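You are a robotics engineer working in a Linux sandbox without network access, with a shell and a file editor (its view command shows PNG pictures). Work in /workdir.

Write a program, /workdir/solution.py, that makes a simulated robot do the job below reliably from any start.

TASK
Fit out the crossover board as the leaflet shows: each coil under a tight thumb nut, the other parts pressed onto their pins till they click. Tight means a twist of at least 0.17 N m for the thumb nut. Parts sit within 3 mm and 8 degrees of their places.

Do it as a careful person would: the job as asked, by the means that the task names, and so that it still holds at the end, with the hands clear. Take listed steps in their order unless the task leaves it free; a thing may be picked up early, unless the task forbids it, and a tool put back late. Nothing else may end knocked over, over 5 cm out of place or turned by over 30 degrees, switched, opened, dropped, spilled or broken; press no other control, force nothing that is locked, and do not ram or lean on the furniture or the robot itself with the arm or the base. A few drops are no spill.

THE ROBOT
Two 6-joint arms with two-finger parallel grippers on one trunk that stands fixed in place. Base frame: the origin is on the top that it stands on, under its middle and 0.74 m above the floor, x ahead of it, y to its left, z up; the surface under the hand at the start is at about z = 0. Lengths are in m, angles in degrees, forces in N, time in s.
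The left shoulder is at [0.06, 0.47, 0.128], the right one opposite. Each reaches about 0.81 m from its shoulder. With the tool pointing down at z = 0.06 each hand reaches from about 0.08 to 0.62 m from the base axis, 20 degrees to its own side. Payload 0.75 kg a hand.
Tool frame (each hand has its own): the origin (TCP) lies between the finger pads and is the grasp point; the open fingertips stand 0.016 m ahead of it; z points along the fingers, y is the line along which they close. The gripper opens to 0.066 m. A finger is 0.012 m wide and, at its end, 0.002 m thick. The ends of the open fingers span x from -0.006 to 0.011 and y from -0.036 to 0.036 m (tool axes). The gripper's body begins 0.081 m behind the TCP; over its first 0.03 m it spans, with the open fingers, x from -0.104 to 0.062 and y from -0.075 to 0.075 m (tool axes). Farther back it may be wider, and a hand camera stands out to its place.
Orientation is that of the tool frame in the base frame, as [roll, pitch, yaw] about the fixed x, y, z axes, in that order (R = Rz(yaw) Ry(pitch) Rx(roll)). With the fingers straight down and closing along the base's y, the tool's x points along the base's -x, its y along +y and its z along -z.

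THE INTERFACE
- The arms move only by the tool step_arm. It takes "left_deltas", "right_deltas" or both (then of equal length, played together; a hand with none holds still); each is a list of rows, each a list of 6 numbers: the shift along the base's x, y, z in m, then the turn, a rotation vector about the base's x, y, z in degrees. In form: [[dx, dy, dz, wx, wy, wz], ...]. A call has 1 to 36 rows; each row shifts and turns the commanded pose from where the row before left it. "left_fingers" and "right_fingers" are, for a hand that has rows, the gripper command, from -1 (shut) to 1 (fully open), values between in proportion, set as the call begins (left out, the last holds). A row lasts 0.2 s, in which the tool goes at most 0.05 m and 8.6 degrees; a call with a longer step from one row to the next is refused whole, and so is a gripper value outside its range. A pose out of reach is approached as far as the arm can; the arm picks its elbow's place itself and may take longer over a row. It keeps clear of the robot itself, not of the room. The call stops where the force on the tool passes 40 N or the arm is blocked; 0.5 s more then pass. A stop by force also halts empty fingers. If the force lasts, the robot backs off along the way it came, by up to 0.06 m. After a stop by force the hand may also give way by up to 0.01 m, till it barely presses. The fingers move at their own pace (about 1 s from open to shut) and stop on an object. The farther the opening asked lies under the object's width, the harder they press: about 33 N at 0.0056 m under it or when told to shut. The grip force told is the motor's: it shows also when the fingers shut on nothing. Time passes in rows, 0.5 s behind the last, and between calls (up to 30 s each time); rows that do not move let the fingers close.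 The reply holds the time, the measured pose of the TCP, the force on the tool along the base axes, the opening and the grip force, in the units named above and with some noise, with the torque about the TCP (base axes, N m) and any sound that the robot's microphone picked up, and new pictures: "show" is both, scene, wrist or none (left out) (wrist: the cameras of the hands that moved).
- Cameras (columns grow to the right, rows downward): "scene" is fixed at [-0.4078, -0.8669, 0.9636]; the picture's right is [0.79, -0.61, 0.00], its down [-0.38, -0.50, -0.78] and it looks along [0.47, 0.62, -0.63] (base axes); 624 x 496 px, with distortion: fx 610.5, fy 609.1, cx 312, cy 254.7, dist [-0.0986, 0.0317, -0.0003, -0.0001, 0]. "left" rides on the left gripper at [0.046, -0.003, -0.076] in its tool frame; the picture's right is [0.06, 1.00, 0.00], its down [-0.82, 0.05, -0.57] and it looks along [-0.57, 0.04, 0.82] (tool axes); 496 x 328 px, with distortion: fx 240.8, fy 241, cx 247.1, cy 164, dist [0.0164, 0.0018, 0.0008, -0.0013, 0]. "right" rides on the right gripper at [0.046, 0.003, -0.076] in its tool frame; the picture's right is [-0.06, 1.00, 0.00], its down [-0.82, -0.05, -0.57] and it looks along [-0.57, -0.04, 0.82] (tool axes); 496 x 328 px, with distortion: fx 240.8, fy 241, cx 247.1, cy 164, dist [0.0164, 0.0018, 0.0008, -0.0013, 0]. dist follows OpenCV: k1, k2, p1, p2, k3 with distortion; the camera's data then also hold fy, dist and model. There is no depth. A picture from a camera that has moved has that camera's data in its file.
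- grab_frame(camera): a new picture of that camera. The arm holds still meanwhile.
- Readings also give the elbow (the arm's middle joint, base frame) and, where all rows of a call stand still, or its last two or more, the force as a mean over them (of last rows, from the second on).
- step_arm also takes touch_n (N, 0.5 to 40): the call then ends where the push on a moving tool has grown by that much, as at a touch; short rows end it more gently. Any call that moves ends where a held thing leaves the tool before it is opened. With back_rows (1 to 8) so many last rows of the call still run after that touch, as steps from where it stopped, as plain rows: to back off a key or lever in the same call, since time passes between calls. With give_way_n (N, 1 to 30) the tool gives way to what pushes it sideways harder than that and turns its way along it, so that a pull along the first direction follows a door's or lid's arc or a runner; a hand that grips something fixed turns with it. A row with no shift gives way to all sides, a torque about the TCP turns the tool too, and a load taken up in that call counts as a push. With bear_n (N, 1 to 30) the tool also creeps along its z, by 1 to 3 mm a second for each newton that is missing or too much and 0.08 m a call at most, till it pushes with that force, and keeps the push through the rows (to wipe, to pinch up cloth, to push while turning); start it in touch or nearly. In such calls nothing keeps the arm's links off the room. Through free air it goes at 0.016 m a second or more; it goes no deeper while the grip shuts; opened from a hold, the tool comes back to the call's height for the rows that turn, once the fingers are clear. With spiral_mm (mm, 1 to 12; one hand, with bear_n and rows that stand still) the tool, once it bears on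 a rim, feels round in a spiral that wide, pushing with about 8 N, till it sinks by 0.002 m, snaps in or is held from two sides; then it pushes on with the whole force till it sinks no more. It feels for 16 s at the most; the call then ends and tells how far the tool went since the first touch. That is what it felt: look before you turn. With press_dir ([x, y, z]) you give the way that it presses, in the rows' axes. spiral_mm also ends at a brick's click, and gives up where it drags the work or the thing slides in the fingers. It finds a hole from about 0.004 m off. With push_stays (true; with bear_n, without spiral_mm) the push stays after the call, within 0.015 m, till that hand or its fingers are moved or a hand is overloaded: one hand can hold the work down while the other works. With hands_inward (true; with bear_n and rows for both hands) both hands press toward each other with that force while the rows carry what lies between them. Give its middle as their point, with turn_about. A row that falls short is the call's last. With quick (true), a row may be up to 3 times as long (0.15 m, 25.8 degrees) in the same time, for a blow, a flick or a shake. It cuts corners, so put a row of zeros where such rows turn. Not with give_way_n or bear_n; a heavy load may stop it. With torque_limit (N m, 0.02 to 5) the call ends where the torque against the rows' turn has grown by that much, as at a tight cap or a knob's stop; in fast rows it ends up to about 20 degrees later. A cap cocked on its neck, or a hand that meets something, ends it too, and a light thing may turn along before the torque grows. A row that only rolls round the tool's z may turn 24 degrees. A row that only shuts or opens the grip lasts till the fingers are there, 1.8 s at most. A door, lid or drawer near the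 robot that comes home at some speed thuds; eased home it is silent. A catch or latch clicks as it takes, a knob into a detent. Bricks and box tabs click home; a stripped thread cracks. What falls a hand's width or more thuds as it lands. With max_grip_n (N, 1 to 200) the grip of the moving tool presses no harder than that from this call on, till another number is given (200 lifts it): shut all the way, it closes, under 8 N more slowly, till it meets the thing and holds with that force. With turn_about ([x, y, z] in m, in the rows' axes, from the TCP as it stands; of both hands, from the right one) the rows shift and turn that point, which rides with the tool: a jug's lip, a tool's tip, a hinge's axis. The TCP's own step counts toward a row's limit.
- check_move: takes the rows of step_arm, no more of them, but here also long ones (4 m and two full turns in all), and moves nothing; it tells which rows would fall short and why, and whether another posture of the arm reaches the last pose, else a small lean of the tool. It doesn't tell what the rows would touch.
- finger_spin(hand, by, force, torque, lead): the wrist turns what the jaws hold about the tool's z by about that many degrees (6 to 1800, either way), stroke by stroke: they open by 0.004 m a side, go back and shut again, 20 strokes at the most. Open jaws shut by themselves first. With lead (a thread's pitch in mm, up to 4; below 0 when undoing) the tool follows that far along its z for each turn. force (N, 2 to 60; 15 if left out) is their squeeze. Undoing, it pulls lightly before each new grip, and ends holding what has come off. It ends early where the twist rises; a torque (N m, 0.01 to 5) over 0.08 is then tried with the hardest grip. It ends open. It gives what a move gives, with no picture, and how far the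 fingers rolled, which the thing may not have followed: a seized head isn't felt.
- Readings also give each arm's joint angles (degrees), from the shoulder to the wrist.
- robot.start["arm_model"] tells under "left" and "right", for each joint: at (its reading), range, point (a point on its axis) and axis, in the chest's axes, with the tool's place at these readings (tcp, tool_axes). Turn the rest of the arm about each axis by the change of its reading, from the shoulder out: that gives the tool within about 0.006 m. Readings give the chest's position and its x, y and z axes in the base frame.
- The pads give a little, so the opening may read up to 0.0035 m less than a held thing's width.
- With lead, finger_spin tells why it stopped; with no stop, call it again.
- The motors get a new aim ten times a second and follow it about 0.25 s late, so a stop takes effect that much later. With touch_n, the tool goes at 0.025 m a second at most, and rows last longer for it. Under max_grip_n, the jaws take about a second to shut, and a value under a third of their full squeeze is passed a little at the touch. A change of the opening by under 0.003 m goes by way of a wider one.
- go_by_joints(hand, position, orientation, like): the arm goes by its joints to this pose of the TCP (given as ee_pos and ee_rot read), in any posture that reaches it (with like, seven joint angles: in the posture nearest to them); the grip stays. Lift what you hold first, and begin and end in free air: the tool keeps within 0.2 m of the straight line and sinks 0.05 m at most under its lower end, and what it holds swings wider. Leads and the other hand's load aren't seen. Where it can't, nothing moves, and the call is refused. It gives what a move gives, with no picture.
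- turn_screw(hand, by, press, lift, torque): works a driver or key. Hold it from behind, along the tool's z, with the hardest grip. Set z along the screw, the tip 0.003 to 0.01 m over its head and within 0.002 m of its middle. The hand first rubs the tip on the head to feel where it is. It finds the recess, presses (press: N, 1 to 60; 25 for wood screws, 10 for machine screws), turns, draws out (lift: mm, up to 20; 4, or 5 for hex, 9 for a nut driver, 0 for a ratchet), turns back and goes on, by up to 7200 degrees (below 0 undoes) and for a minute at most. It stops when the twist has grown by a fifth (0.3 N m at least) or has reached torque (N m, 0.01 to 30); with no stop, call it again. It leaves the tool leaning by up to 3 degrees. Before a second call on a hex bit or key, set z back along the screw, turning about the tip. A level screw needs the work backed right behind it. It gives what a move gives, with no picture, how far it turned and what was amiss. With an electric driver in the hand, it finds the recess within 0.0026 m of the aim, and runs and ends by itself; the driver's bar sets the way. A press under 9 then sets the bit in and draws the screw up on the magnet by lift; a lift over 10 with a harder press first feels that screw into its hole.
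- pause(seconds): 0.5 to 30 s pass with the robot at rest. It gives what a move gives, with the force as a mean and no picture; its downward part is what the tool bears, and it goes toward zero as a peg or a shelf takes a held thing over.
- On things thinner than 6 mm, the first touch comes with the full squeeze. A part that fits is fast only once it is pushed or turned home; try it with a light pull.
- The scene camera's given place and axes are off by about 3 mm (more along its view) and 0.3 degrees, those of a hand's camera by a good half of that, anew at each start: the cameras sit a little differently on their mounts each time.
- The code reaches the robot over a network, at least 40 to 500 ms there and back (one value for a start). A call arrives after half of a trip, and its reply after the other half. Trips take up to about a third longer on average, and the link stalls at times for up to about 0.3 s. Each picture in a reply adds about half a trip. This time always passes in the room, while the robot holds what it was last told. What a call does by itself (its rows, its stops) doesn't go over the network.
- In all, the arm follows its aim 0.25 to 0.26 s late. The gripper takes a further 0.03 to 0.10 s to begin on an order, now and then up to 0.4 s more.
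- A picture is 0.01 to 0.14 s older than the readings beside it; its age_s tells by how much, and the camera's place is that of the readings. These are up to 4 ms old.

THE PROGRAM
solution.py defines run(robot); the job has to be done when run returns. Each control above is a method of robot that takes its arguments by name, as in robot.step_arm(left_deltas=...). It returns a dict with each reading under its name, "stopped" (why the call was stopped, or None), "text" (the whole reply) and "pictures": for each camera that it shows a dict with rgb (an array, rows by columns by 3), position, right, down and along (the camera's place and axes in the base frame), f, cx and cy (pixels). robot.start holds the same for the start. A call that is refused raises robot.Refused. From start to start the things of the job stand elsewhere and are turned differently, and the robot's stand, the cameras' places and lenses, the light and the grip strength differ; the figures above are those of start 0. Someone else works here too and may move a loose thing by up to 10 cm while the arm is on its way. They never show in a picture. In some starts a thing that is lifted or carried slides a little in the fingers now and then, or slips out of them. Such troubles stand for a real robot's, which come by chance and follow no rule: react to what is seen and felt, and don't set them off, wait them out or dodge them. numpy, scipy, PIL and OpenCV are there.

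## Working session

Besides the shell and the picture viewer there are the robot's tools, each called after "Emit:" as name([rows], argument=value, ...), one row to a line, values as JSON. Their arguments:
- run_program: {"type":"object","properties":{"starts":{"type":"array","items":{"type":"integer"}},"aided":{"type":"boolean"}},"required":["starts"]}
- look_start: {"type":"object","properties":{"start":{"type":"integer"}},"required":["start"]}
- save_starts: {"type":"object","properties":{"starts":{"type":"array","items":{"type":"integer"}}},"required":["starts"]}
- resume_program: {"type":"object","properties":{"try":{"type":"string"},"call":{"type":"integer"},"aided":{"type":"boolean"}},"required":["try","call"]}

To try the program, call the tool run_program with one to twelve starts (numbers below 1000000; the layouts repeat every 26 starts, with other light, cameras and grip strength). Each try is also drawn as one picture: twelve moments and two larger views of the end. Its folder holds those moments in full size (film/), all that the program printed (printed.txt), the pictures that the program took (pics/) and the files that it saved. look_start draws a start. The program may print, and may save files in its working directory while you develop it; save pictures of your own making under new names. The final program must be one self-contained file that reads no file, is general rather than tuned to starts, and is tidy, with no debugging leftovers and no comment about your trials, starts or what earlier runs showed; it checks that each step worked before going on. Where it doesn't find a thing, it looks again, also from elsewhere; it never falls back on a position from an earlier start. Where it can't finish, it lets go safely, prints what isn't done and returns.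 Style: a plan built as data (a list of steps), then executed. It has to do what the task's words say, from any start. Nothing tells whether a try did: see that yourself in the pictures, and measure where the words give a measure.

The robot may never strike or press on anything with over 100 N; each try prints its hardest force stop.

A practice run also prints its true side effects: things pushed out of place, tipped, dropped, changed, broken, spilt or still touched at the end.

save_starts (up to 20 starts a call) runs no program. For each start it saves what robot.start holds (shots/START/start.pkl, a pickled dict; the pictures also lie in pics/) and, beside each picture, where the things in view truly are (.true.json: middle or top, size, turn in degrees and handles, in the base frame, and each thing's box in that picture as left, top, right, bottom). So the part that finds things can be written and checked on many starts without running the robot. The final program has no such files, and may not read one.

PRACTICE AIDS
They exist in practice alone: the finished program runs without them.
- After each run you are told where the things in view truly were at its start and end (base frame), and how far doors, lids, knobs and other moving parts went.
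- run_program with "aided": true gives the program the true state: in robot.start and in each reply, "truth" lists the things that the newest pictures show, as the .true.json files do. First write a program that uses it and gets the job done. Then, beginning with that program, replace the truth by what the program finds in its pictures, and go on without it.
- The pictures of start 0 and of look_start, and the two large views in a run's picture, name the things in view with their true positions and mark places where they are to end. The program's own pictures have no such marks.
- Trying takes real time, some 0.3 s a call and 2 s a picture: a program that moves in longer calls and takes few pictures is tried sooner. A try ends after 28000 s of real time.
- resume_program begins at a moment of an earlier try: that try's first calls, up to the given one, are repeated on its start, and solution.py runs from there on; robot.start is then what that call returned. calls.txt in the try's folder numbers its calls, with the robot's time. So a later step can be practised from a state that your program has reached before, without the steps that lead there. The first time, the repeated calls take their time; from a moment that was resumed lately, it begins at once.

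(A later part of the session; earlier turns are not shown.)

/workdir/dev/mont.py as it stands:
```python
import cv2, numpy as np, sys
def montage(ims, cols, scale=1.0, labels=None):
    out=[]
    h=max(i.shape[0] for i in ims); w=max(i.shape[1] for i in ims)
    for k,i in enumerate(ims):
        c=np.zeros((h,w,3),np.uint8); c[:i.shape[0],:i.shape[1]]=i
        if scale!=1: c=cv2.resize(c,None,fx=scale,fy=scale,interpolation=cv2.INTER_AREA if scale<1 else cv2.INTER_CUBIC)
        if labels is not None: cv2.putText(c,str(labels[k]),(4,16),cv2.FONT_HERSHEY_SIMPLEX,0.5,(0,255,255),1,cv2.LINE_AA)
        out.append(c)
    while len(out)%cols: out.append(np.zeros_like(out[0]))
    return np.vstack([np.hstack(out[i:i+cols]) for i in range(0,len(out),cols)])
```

View /workdir/v/a.png

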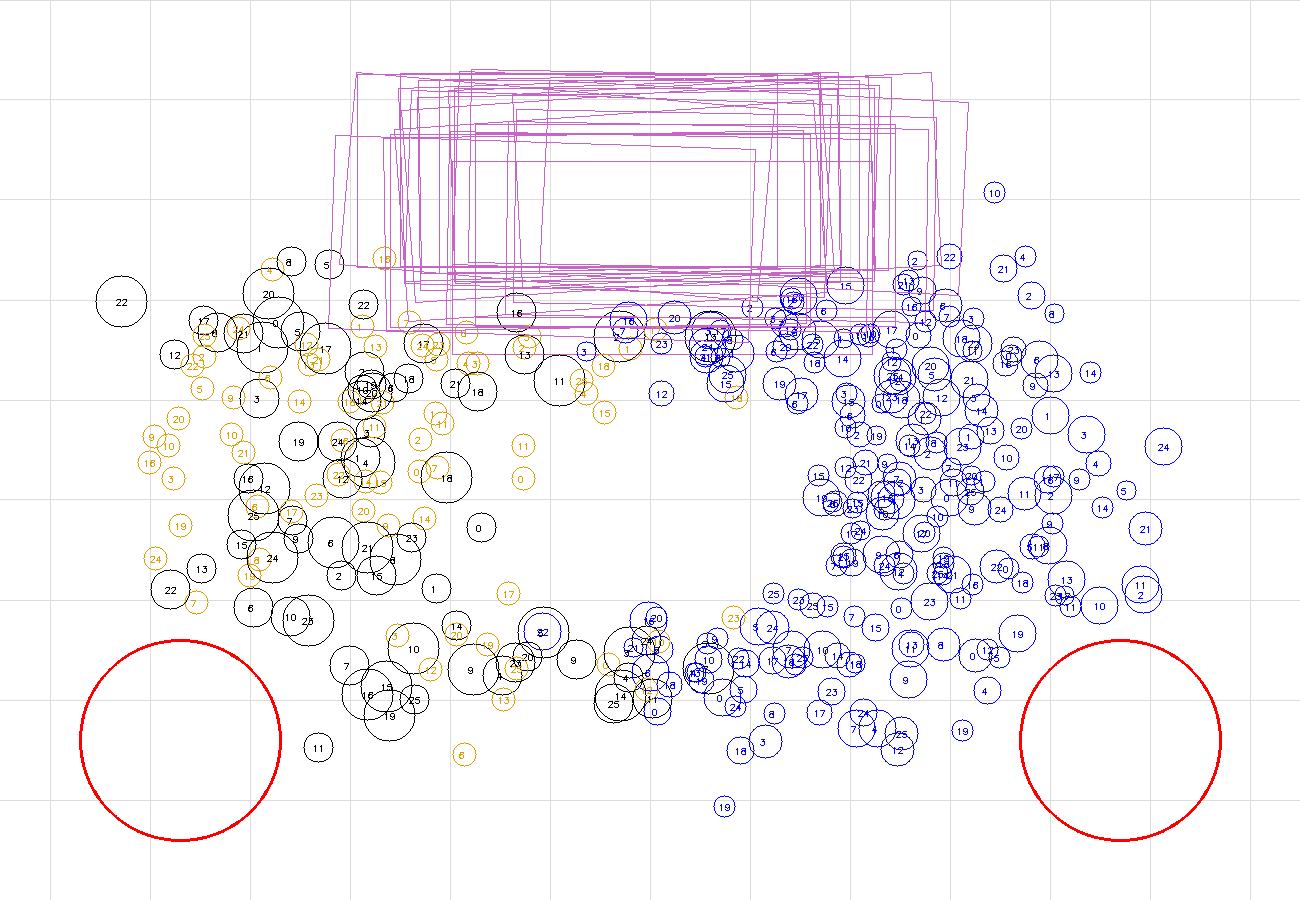

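Emit:
run_program(starts=[0], aided=true)

```text
start 0: the program ran to its end; ended at 19 s after 9 calls; force stops 0; side effects: none; picture: runs/004_start0/film.png
truly, at the start (base frame, m): large coil middle [0.478, 0.372, 0.014], turned 171.0 degrees; small coil middle [0.273, 0.169, 0.008], turned 30.0 degrees; thumb nut middle [0.322, 0.127, 0.007], turned -179.0 degrees; thumb nut middle [0.329, 0.231, 0.007], turned 107.0 degrees; thumb nut middle [0.136, 0.042, 0.007], turned 28.0 degrees; blue capacitor middle [0.089, -0.007, 0.024], turned -176.0 degrees; black capacitor middle [0.232, -0.358, 0.018], turned -144.0 degrees; yellow capacitor middle [0.145, -0.325, 0.014], turned -70.0 degrees; red capacitor middle [0.465, -0.268, 0.012], turned -37.0 degrees; tweeter fuse middle [0.397, -0.231, 0.012], turned -123.0 degrees; cement resistor middle [0.445, -0.361, 0.017], turned 56.0 degrees; cement resistor middle [0.192, -0.251, 0.017], turned -136.0 degrees; terminal strip middle [0.103, -0.072, 0.01], turned 128.0 degrees; terminal strip middle [0.303, -0.299, 0.01], turned -91.0 degrees; leaflet middle [0.542, -0.012, 0.133], turned -90.0 degrees
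truly, at the end (base frame, m): large coil middle [0.478, 0.372, 0.014], turned 171.0 degrees; small coil middle [0.273, 0.169, 0.008], turned 30.0 degrees; thumb nut middle [0.322, 0.127, 0.007], turned -179.0 degrees; thumb nut middle [0.136, 0.042, 0.007], turned 28.0 degrees; blue capacitor middle [0.089, -0.007, 0.024], turned -176.0 degrees; black capacitor middle [0.232, -0.358, 0.018], turned -144.0 degrees; yellow capacitor middle [0.145, -0.325, 0.014], turned -70.0 degrees; red capacitor middle [0.465, -0.268, 0.012], turned -37.0 degrees; tweeter fuse middle [0.397, -0.231, 0.012], turned -123.0 degrees; cement resistor middle [0.445, -0.361, 0.017], turned 56.0 degrees; cement resistor middle [0.192, -0.251, 0.017], turned -136.0 degrees; terminal strip middle [0.103, -0.072, 0.01], turned 128.0 degrees; terminal strip middle [0.303, -0.299, 0.01], turned -91.0 degrees; leaflet middle [0.542, -0.012, 0.133], turned -90.0 degrees
ist_torque: [-0.09, -0.21, 0.07]
left_grip_width: 0.0659
left_grip_force: 0.0
left_joint angles: [55.1, 36.1, 0.0, 52.0, 16.6, 103.1, 57.2]
left_elbow: [0.1878, 0.2868, 0.3371]
right_ee_pos: [0.3009, -0.3498, 0.2501]
right_ee_rot: [179.7, -0.4, 180.0]
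right_contact_force: [4.2, 3.1, 0.3]
right_mean force: [3.65, 2.11, 0.95]
right_wrist_torque: [-0.02, -0.06, -0.01]
right_grip_width: 0.0659
right_grip_force: 0.0
right_joint angles: [26.2, -16.8, 0.0, 103.4, 0.5, 93.6, 26.2]
right_elbow: [0.0343, -0.4843, 0.4349]
left joints allow a turn about the tool's z of: [230.0, -110.0]
chest position: [0.0001, 0.0001, 0.1282]
chest axes: [[1.0, 0.0, 0.0], [0.0, 1.0, 0.0], [0.0, 0.0, 1.0]]
CMD [0.3, 0.0, 0.15] [180. -20. 180.]
clock: 16.5
left_ee_pos: [0.2129, 0.037, 0.1508]
left_ee_rot: [179.0, -20.2, -179.9]
left_contact_force: [7.0, -15.4, 2.2]
left_mean force: [7.38, -14.38, 1.51]
left_wrist_torque: [0.23, -0.01, -0.08]
left_grip_width: 0.0659
left_grip_force: 0.0
left_joint angles: [63.0, 27.4, 0.0, 68.1, 17.5, 94.6, 62.7]
left_elbow: [0.1462, 0.2999, 0.3666]
right_ee_pos: [0.3008, -0.3498, 0.2501]
right_ee_rot: [179.7, -0.4, 180.0]
right_contact_force: [3.0, 2.1, 0.6]
right_mean force: [3.97, 1.84, 0.93]
right_wrist_torque: [-0.05, -0.05, 0.0]
right_grip_width: 0.0659
right_grip_force: 0.1
right_joint angles: [26.2, -16.8, 0.0, 103.5, 0.5, 93.6, 26.2]
right_elbow: [0.0315, -0.4826, 0.4333]
left joints allow a turn about the tool's z of: [230.0, -110.0]
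chest position: [0.0001, 0.0001, 0.1282]
chest axes: [[1.0, 0.0, 0.0], [0.0, 1.0, 0.0], [0.0, 0.0, 1.0]]
CMD [0.22, 0.0, 0.15] [180. -20. 180.]
clock: 18.5
left_ee_pos: [0.2122, 0.0399, 0.1018]
left_ee_rot: [179.1, -0.4, 179.7]
left_contact_force: [5.0, -13.1, 0.8]
left_mean force: [4.94, -13.65, 0.05]
left_wrist_torque: [0.17, 0.17, 0.06]
left_grip_width: 0.0659
left_grip_force: 0.0
left_joint angles: [70.4, 22.7, 0.0, 82.8, 0.2, 75.5, 70.1]
left_elbow: [0.1174, 0.3079, 0.3807]
right_ee_pos: [0.3007, -0.3499, 0.2501]
right_ee_rot: [179.7, -0.4, 180.0]
right_contact_force: [2.9, 1.4, 0.5]
right_mean force: [3.25, 2.0, 0.93]
right_wrist_torque: [-0.05, -0.03, -0.07]
right_grip_width: 0.0659
right_grip_force: 0.1
right_joint angles: [26.2, -16.8, 0.0, 103.5, 0.5, 93.6, 26.2]
right_elbow: [0.0315, -0.4826, 0.4333]
left joints allow a turn about the tool's z of: [240.0, -100.0]
chest position: [0.0001, 0.0001, 0.1282]
chest axes: [[1.0, 0.0, 0.0], [0.0, 1.0, 0.0], [0.0, 0.0, 1.0]]
CMD [0.22, 0.0, 0.1] [180.   0. 180.]
```

```bash
cd /workdir; ls runs/004_start0 runs/004_start0/*/; cat runs/004_start0/calls.txt; grep -E "CMD|left_ee|left_mean|clock|stop|short|left_joint" runs/004_start0/printed.txt | cut -c1-200; head -c 2500 runs/004_start0/printed.txt | tail -c 300;  grep -vE "^(left_|right_|chest|clock|CMD)" runs/004_start0/printed.txt | cut -c1-300
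```

```text
runs/004_start0:
calls.txt
film
film.png
log.pkl
pics
printed.txt
solution.py

runs/004_start0/film/:
00_0s.png
01_0s.png
02_6s.png
03_6s.png
04_6s.png
05_12s.png
06_12s.png
07_19s.png
08_19s.png
09_19s.png
10_19s.png
11_19s.png

runs/004_start0/pics/:
000_left.json
000_left.png
000_right.json
000_right.png
000_scene.json
000_scene.png
001_right.json
001_right.png
002_left.json
002_left.png
003_left.json
003_left.png
005_left.json
005_left.png
006_left.json
006_left.png
007_left.json
007_left.png
009_left.json
009_left.png
010_left.json
010_left.png
011_left.json
011_left.png
1 2.1 s step_arm
2 3.7 s step_arm
3 5.9 s step_arm
4 7.8 s step_arm
5 9.9 s step_arm
6 12.1 s step_arm
7 14.8 s step_arm
8 16.5 s step_arm
9 18.5 s step_arm
dict_keys(['stopped', 'text', 'clock', 'left_ee_pos', 'left_ee_rot', 'left_contact_force', 'left_wrist_torque', 'left_grip_width', 'left_grip_force', 'left_joint angles', 'left_elbow', 'right_ee_pos',
clock: 2.1
left_ee_pos: [0.2789, 0.0742, 0.2826]
left_ee_rot: [179.2, -0.5, 179.6]
left_mean force: [-1.31, 1.96, -1.86]
left_joint angles: [61.0, 23.4, 0.0, 46.7, 0.1, 111.0, 60.7]
CMD [0.3, -0.35, 0.25] [180.   0. 180.]
clock: 3.7
left_ee_pos: [0.2945, 0.0202, 0.2571]
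left_ee_rot: [179.6, -0.2, 180.0]
left_joint angles: [62.4, 45.0, 0.0, 13.1, 0.1, 122.4, 62.4]
left hand out of reach, approached as far as the arm can: row 3 (row 3: joint 5 at its end (1 is at the shoulder); short by 0.022 m and 0.0 degrees)
CMD [0.3, 0.0, 0.25] [180.   0. 180.]
clock: 5.9
left_ee_pos: [0.3518, 0.0194, 0.1648]
left_ee_rot: [178.7, 19.1, 179.0]
left_mean force: [8.44, -16.94, 2.25]
left_joint angles: [63.5, 31.5, 0.0, 58.4, -17.6, 82.7, 63.8]
CMD [0.36, 0.0, 0.17] [180.  20. 180.]
clock: 7.8
left_ee_pos: [0.3918, 0.1196, 0.1696]
left_ee_rot: [178.9, 29.1, 179.0]
left_mean force: [7.24, -10.29, 1.26]
left_joint angles: [56.3, 13.9, 0.0, 87.8, -27.1, 64.4, 64.5]
CMD [0.4, 0.1, 0.17] [180.  30. 180.]
clock: 9.9
left_ee_pos: [0.3919, -0.0432, 0.1764]
left_ee_rot: [179.6, 29.7, 179.1]
left_joint angles: [65.6, 56.2, 0.0, 13.5, -27.0, 96.3, 58.4]
left hand out of reach, approached as far as the arm can: row 5 (row 5: the arm is stretched; short by 0.017 m and 0.0 degrees)
CMD [0.4, -0.08, 0.17] [180.  30. 180.]
clock: 12.1
left_ee_pos: [0.3693, 0.0387, 0.0969]
left_ee_rot: [178.4, 29.2, 178.7]
left_mean force: [6.3, -12.74, -1.57]
left_joint angles: [64.0, 29.0, 0.0, 78.5, -30.0, 63.1, 74.7]
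CMD [0.38, 0.0, 0.1] [180.  30. 180.]
clock: 14.8
left_ee_pos: [0.2922, 0.0399, 0.1577]
left_ee_rot: [180.0, -19.8, 179.9]
left_mean force: [-9.64, 13.25, -4.12]
left_joint angles: [55.1, 36.1, 0.0, 52.0, 16.6, 103.1, 57.2]
CMD [0.3, 0.0, 0.15] [180. -20. 180.]
clock: 16.5
left_ee_pos: [0.2129, 0.037, 0.1508]
left_ee_rot: [179.0, -20.2, -179.9]
left_mean force: [7.38, -14.38, 1.51]
left_joint angles: [63.0, 27.4, 0.0, 68.1, 17.5, 94.6, 62.7]
CMD [0.22, 0.0, 0.15] [180. -20. 180.]
clock: 18.5
left_ee_pos: [0.2122, 0.0399, 0.1018]
left_ee_rot: [179.1, -0.4, 179.7]
left_mean force: [4.94, -13.65, 0.05]
left_joint angles: [70.4, 22.7, 0.0, 82.8, 0.2, 75.5, 70.1]
CMD [0.22, 0.0, 0.1] [180.   0. 180.]
[0.038, 0.016, 0.02], 'yaw': 128.0, 'tilt': 0, 'foot_top_z': [0.0, 0.02]}, {'name': 'terminal strip', 'centre': [0.303, -0.299, 0.01], 'size': [0.038, 0.016, 0.02], 'yaw': -91.0, 'tilt': 0, 'foot_top_z': [0.0, 0.02]}, {'name': 'leaflet', 'centre': [0.542, -0.012, 0.133], 'size': [0.42, 0.193, 0.265]dict_keys(['stopped', 'text', 'clock', 'left_ee_pos', 'left_ee_rot', 'left_contact_force', 'left_wrist_torque', 'left_grip_width', 'left_grip_force', 'left_joint angles', 'left_elbow', 'right_ee_pos', 'right_ee_rot', 'right_contact_force', 'right_wrist_torque', 'right_grip_width', 'right_grip_force'
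[{'name': 'large coil', 'centre': [0.478, 0.372, 0.014], 'size': [0.052, 0.052, 0.028], 'yaw': 171.0, 'tilt': 0, 'foot_top_z': [0.0, 0.028]}, {'name': 'small coil', 'centre': [0.273, 0.169, 0.008], 'size': [0.03, 0.03, 0.016], 'yaw': 30.0, 'tilt': 0, 'foot_top_z': [0.0, 0.016]}, {'name': 'thumb nut'
right joints allow a turn about the tool's z of: [140.0, -200.0]
left hand out of reach, approached as far as the arm can: row 3 (row 3: joint 5 at its end (1 is at the shoulder); short by 0.022 m and 0.0 degrees)
left joints allow a turn about the tool's z of: [230.0, -110.0]
left joints allow a turn about the tool's z of: [240.0, -110.0]
left joints allow a turn about the tool's z of: [240.0, -110.0]
left hand out of reach, approached as far as the arm can: row 5 (row 5: the arm is stretched; short by 0.017 m and 0.0 degrees)
left joints allow a turn about the tool's z of: [230.0, -110.0]
left joints allow a turn about the tool's z of: [250.0, -100.0]
left joints allow a turn about the tool's z of: [230.0, -110.0]
left joints allow a turn about the tool's z of: [230.0, -110.0]
left joints allow a turn about the tool's z of: [240.0, -100.0]
```

View /workdir/runs/004_start0/film.png

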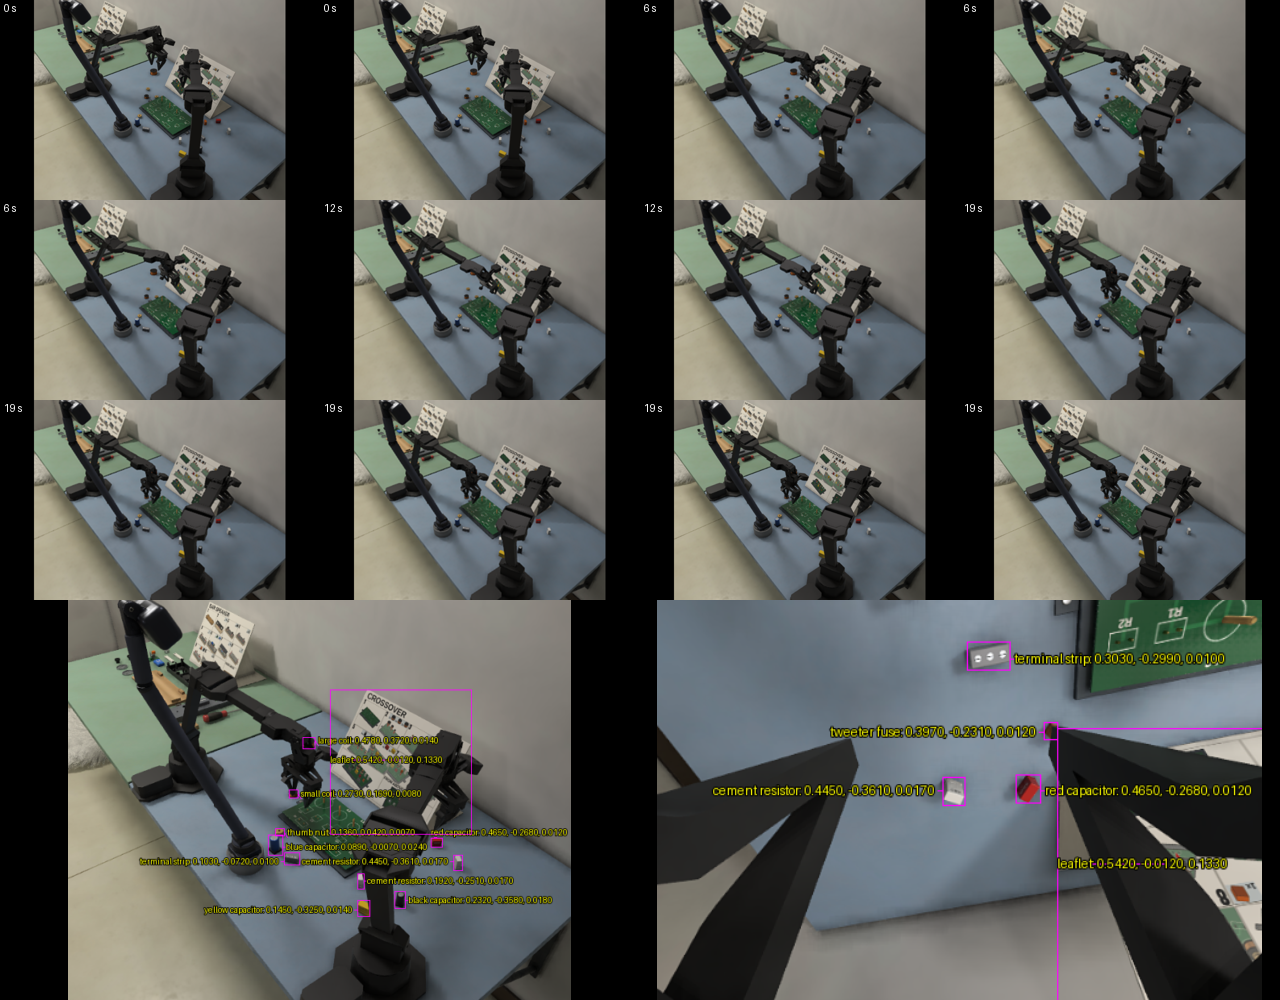

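```bash
cd /workdir; python3 - <<'E'
import sys; sys.path.insert(0,'dev')
from mont import *
import glob
fs=sorted(glob.glob('runs/004_start0/pics/0*_left.png'))[1:]
ims=[cv2.imread(f)[::-1,::-1].copy() for f in fs]
cv2.imwrite('v/a.png',montage(ims[:4],2,2,fs[:4]))
cv2.imwrite('v/b.png',montage(ims[4:],2,2,fs[4:]))
E
```

```text
(no output)
```

View /workdir/v/a.png

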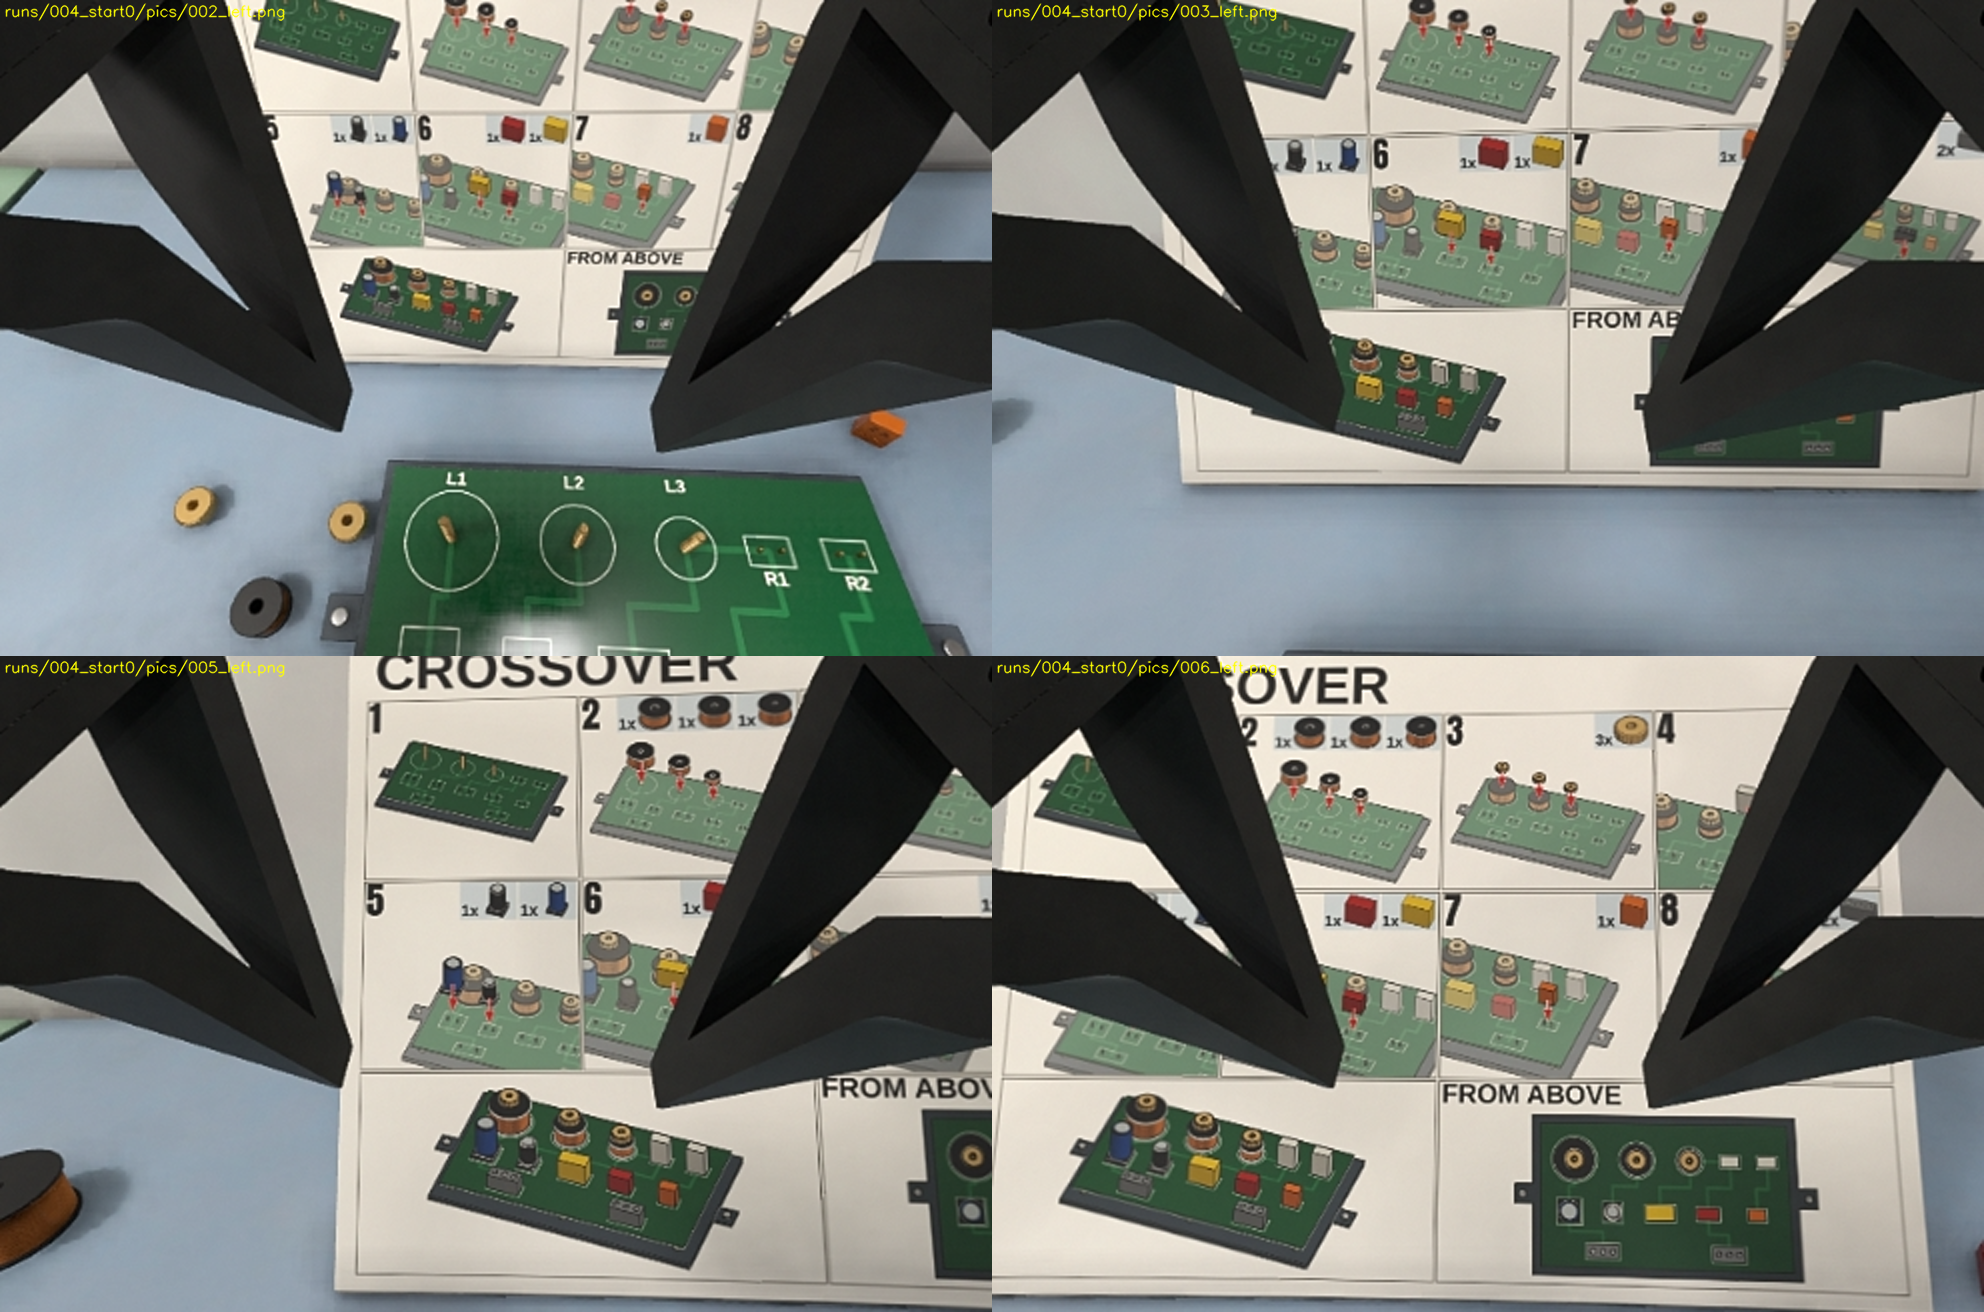

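View /workdir/v/b.png

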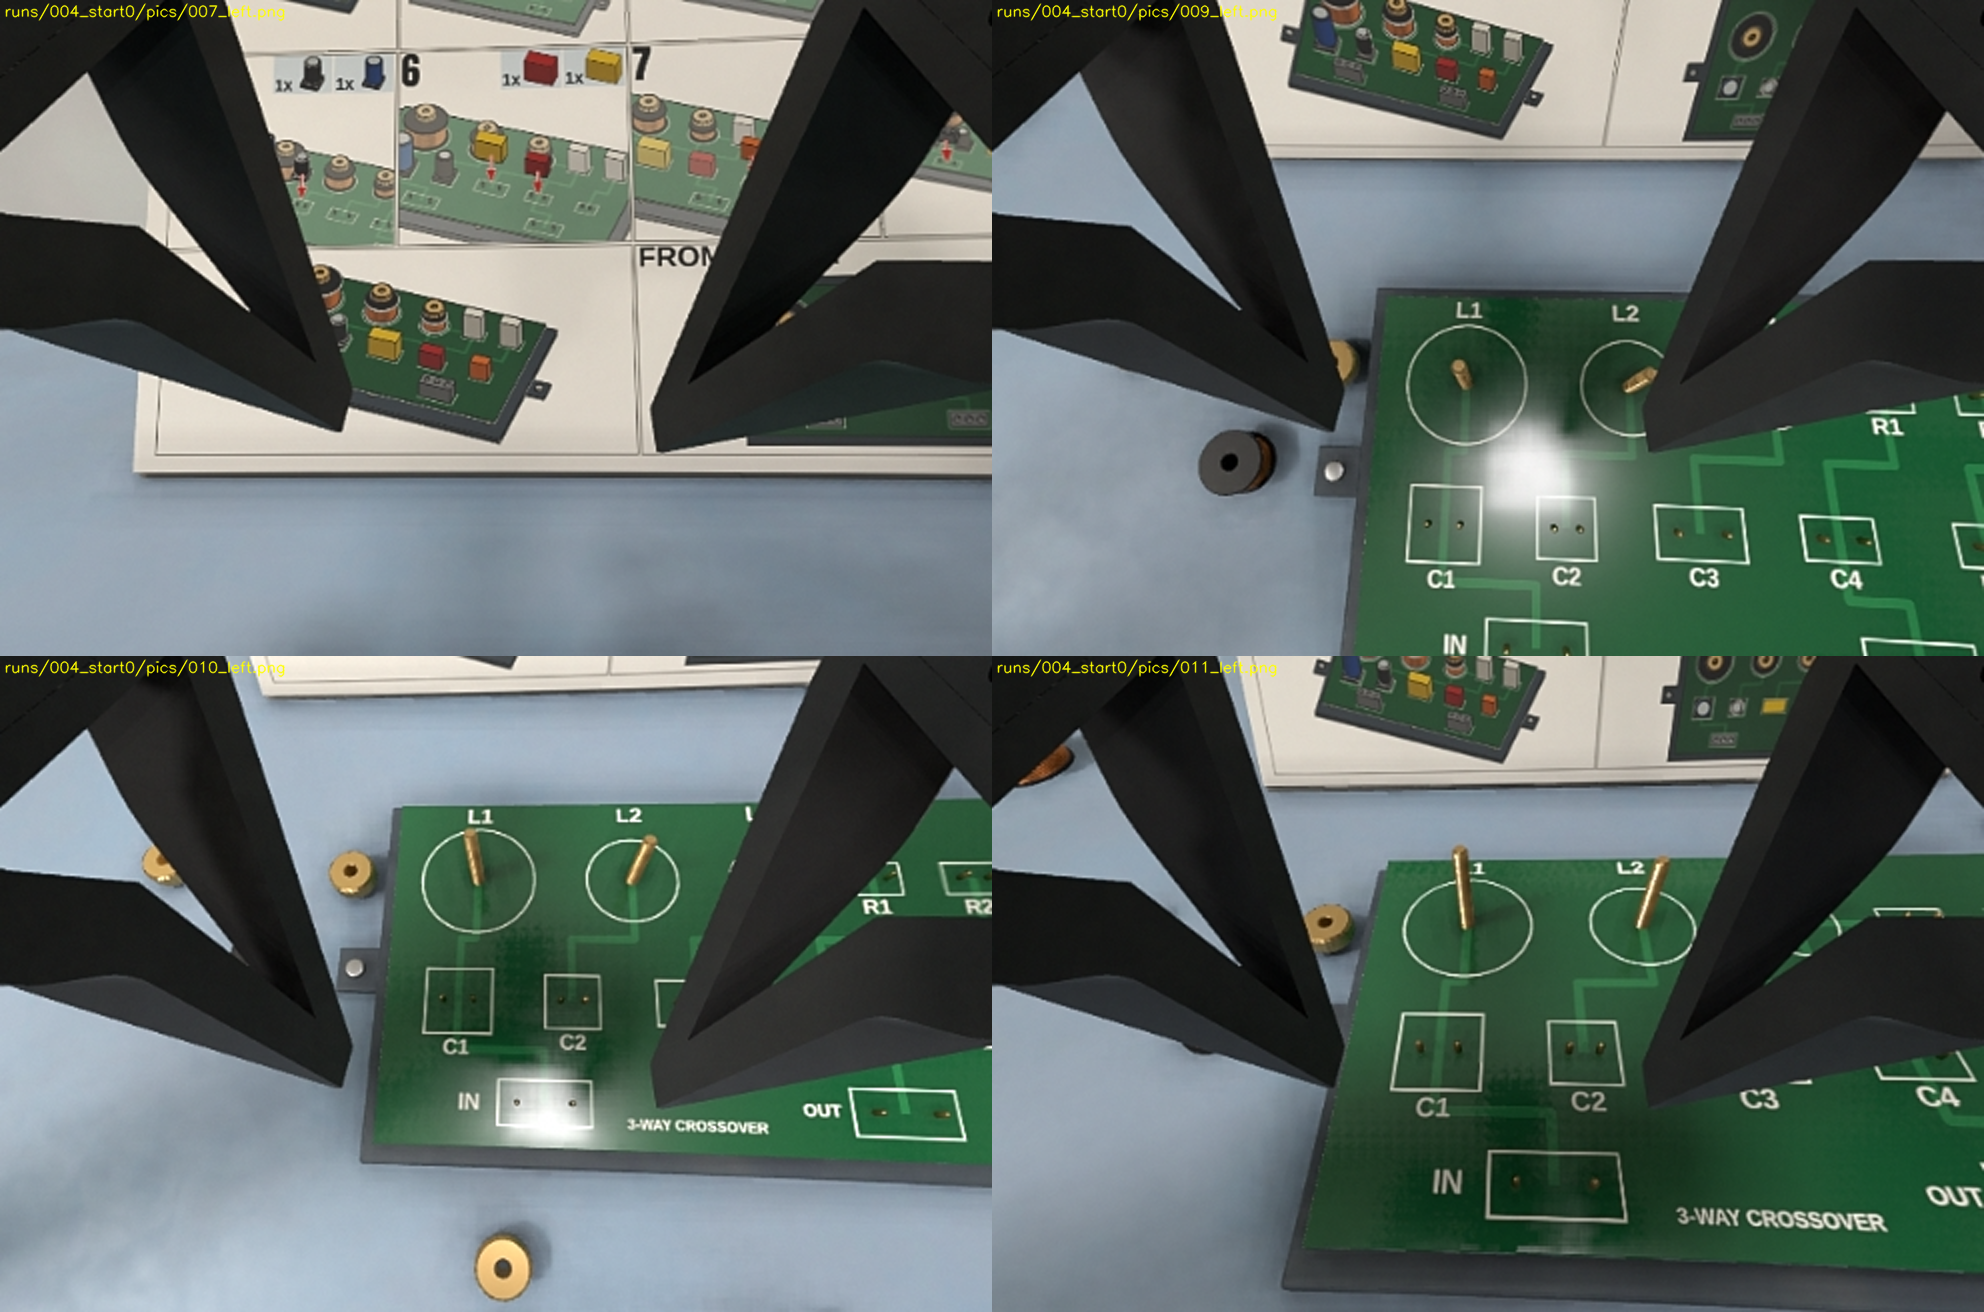

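```bash
cd /workdir; python3 - <<'E'
import pickle,numpy as np
for s in (0,1,2,3,23):
    d=pickle.load(open(f'shots/{s}/start.pkl','rb'))
    for h in ('left','right'):
        m=d['arm_model'][h]; P=np.array(m['point']); t=np.array(m['tcp'])
        el=np.degrees(np.arctan2((P[3]-P[1])[2],np.hypot(*(P[3]-P[1])[:2])*np.sign((P[3]-P[1])[:2]@(P[5]-P[1])[:2])))
        fa=np.degrees(np.arctan2((P[5]-P[3])[2],np.hypot(*(P[5]-P[3])[:2])))
        print(s,h,m['at'],P[1],np.linalg.norm(P[3]-P[1]).round(4),np.linalg.norm(P[5]-P[3]).round(4),np.linalg.norm(t-P[5]).round(4),'el+q2',round(el+m['at'][1],2),'fa+q2+q4',round(fa+m['at'][1]+m['at'][3],2),'az',np.degrees(np.arctan2(*(P[5]-P[1])[1::-1])).round(2))
    from scipy.spatial.transform import Rotation as Rot
    for h in ('left','right'):
        p=d['pictures'][h]; R=Rot.from_euler('xyz',d[h+'_ee_rot'],degrees=True).as_matrix()
        print('   ',h,(R.T@(p['position']-d[h+'_ee_pos'])).round(4),(R.T@p['right']).round(3),(R.T@p['along']).round(3),p['f'],p['fy'],p['cx'],p['cy'],p['dist'],p['rgb'].shape)
    p=d['pictures']['scene']; print('   scene',p['f'],p['cx'],p['cy'],p['dist'],p['rgb'].shape,p['model'])
E
cat > dev/xlib.py <<'E'
import numpy as np, pickle
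from scipy.spatial.transform import Rotation as Rot
DOWN=Rot.from_euler('xyz',[180,0,180],degrees=True)
def ori(yaw,tilt=0,roll=0):
    return Rot.from_euler('z',yaw,degrees=True)*Rot.from_euler('y',-tilt,degrees=True)*Rot.from_euler('x',roll,degrees=True)*DOWN
class X:
    def __init__(s,robot):
        s.robot=robot; s.r=robot.start; s.log=[]
        s.cmd={h:s.meas(h) for h in ('left','right')}
    def meas(s,h): return (np.array(s.r[h+'_ee_pos']),Rot.from_euler('xyz',s.r[h+'_ee_rot'],degrees=True))
    def note(s,h,r,tag=''):
        s.r=r
        extra=[l for l in r['text'].split('\n') if not l.startswith(('left_','right_','chest','clock','left joints','right joints'))]
        p,R=s.meas(h)
        print(tag,r['clock'],h,'cmd',(s.cmd[h][0]*1000).round(1),'lag',((p-s.cmd[h][0])*1000).round(1),(R*s.cmd[h][1].inv()).as_rotvec(degrees=True).round(1),'F',r.get(h+'_mean force',r[h+'_contact_force']),'w',r[h+'_grip_width'],r['stopped'] or '',extra or '')
        s.log.append(dict(r=r,h=h,cmd=(s.cmd[h][0].copy(),s.cmd[h][1].as_matrix()),tag=tag))
        if 'out of reach' in r['text'] or r['stopped']: s.cmd[h]=s.meas(h)
        return r
    def go(s,h,p,R=None,show='wrist',tag='',step=0.04,still=2,fingers=None,**kw):
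        p0,R0=s.cmd[h]
        if R is None: R=R0
        d=np.array(p)-p0; w=(R*R0.inv()).as_rotvec(degrees=True)
        n=int(max(np.linalg.norm(d)/step,np.linalg.norm(w)/8,0))+1
        rows=[list(d/n)+list(w/n)]*n+[[0]*6]*still
        if fingers is not None: kw[h+'_fingers']=fingers
        r=s.robot.step_arm(**{h+'_deltas':rows},show=show,**kw)
        s.cmd[h]=(np.array(p,float),R)
        return s.note(h,r,tag)
    def save(s): pickle.dump(s.log,open('log.pkl','wb'))
E
cat dev/xlib.py - > solution.py <<'E'
def run(robot):
    x=X(robot)
    for h,sg,o in (('left',1,'right'),('right',-1,'left')):
        x.go(o,[0.3,-sg*0.35,0.2],ori(0),show='none')
        y0=-0.03
        for p,a in [((0.30,0.06,0.2),(0,0)),((0.33,0.06,0.16),(0,0)),((0.27,0.06,0.12),(0,0)),((0.27,0.0,0.12),(0,0)),((0.33,0.0,0.12),(0,0)),((0.33,0.10,0.12),(0,0)),((0.25,0.10,0.10),(0,-20)),((0.25,0.0,0.10),(0,-20)),
                  ((0.28,0.02,0.12),(-45*sg,0)),((0.28,0.02,0.12),(-90*sg,0)),((0.28,-0.04,0.12),(-90*sg,0)),((0.28,-0.10,0.14),(-90*sg,20)),((0.28,0.08,0.12),(-90*sg,0)),((0.28,0.08,0.12),(-135*sg,0)),((0.24,0.05,0.12),(-180*sg*0.999,0)),((0.28,0.08,0.12),(-90*sg,0)),((0.28,0.08,0.12),(0,0)),((0.28,0.08,0.12),(45*sg,0)),((0.28,0.08,0.12),(90*sg,0)),((0.28,0.08,0.12),(0,0))]:
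            x.go(h,[p[0],sg*p[1]+(0 if sg>0 else -0.03),p[2]],ori(*a))
    x.save()
E
```

```text
0 left [61.05, 23.37, 0.0, 46.67, 0.08, 110.95, 60.67] [0.06 0.47 0.  ] 0.3059 0.2999 0.1997 el+q2 78.77 fa+q2+q4 90.0 az -61.06
0 right [50.86, 10.54, 0.0, 74.8, 0.02, 95.39, 50.5] [ 0.06 -0.47  0.  ] 0.3059 0.3 0.1998 el+q2 78.77 fa+q2+q4 90.0 az 50.85
    left [ 0.0463 -0.0024 -0.0756] [ 0.059  0.998 -0.001] [-0.574  0.034  0.818] 240.8 241.0 247.1 164.0 [ 0.0164  0.0018  0.0008 -0.0013  0.    ] (328, 496, 3)
    right [ 0.0468  0.0031 -0.0752] [-0.062  0.998  0.001] [-0.574 -0.036  0.818] 240.8 241.0 247.1 164.0 [ 0.0164  0.0018  0.0008 -0.0013  0.    ] (328, 496, 3)
   scene 610.5 312.0 254.7 [-0.0986  0.0317 -0.0003 -0.0001  0.    ] (496, 624, 3) radial
1 left [54.02, 28.18, 0.0, 48.23, -0.01, 104.54, 53.68] [0.06 0.47 0.  ] 0.3058 0.3 0.1998 el+q2 78.77 fa+q2+q4 90.02 az -54.02
1 right [50.4, 7.55, 0.0, 79.0, 0.04, 94.39, 50.15] [ 0.06 -0.47  0.  ] 0.3059 0.2999 0.1997 el+q2 78.76 fa+q2+q4 90.01 az 50.4
    left [ 0.0458 -0.0031 -0.0761] [0.061 0.998 0.   ] [-0.575  0.035  0.818] 240.8 241.0 247.1 164.0 [ 0.0164  0.0018  0.0008 -0.0013  0.    ] (328, 496, 3)
    right [ 0.0465  0.0031 -0.0754] [-0.06   0.998 -0.001] [-0.575 -0.034  0.817] 240.8 241.0 247.1 164.0 [ 0.0164  0.0018  0.0008 -0.0013  0.    ] (328, 496, 3)
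   scene 610.5 312.0 254.7 [-0.0986  0.0317 -0.0003 -0.0001  0.    ] (496, 624, 3) radial
2 left [52.45, 20.4, 0.0, 56.39, 0.08, 104.12, 52.15] [0.06 0.47 0.  ] 0.3059 0.3 0.1997 el+q2 78.79 fa+q2+q4 89.99 az -52.45
2 right [51.33, 12.98, 0.0, 71.59, 0.03, 96.42, 50.99] [ 0.06 -0.47  0.  ] 0.3059 0.3 0.1997 el+q2 78.77 fa+q2+q4 90.0 az 51.33
    left [ 0.0469 -0.0031 -0.0759] [0.06  0.998 0.002] [-0.575  0.033  0.818] 240.8 241.0 247.1 164.0 [ 0.0164  0.0018  0.0008 -0.0013  0.    ] (328, 496, 3)
    right [ 0.0462  0.0033 -0.0752] [-0.06   0.998  0.   ] [-0.574 -0.035  0.818] 240.8 241.0 247.1 164.0 [ 0.0164  0.0018  0.0008 -0.0013  0.    ] (328, 496, 3)
   scene 610.5 312.0 254.7 [-0.0986  0.0317 -0.0003 -0.0001  0.    ] (496, 624, 3) radial
3 left [55.8, 42.62, 0.0, 22.62, 0.16, 115.8, 55.43] [0.06 0.47 0.  ] 0.3059 0.3 0.1997 el+q2 78.78 fa+q2+q4 89.99 az -55.81
3 right [16.26, -0.75, 0.0, 82.72, -0.07, 98.84, 16.13] [ 0.06 -0.47  0.  ] 0.3059 0.3 0.1997 el+q2 78.77 fa+q2+q4 90.0 az 16.25
    left [ 0.0467 -0.0029 -0.0757] [ 0.059  0.998 -0.   ] [-0.574  0.034  0.818] 240.8 241.0 247.1 164.0 [ 0.0164  0.0018  0.0008 -0.0013  0.    ] (328, 496, 3)
    right [ 0.0461  0.0026 -0.075 ] [-0.061  0.998 -0.001] [-0.573 -0.034  0.819] 240.8 241.0 247.1 164.0 [ 0.0164  0.0018  0.0008 -0.0013  0.    ] (328, 496, 3)
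   scene 610.5 312.0 254.7 [-0.0986  0.0317 -0.0003 -0.0001  0.    ] (496, 624, 3) radial
23 left [-0.09, -4.04, 0.0, 94.04, -0.07, 90.71, -0.28] [0.06 0.47 0.  ] 0.3059 0.3 0.1997 el+q2 78.79 fa+q2+q4 90.0 az 0.08
23 right [26.73, -11.0, 0.0, 100.43, 0.02, 91.36, 26.55] [ 0.06 -0.47  0.  ] 0.3059 0.3 0.1997 el+q2 78.77 fa+q2+q4 89.98 az 26.74
    left [ 0.0468 -0.0029 -0.0757] [ 0.058  0.998 -0.001] [-0.575  0.034  0.817] 240.8 241.0 247.1 164.0 [ 0.0164  0.0018  0.0008 -0.0013  0.    ] (328, 496, 3)
    right [ 0.0475  0.0026 -0.074 ] [-0.06   0.998 -0.001] [-0.575 -0.034  0.817] 240.8 241.0 247.1 164.0 [ 0.0164  0.0018  0.0008 -0.0013  0.    ] (328, 496, 3)
   scene 504.9 312.0 254.7 [-0.0986  0.0317 -0.0003 -0.0001  0.    ] (496, 624, 3) radial
```

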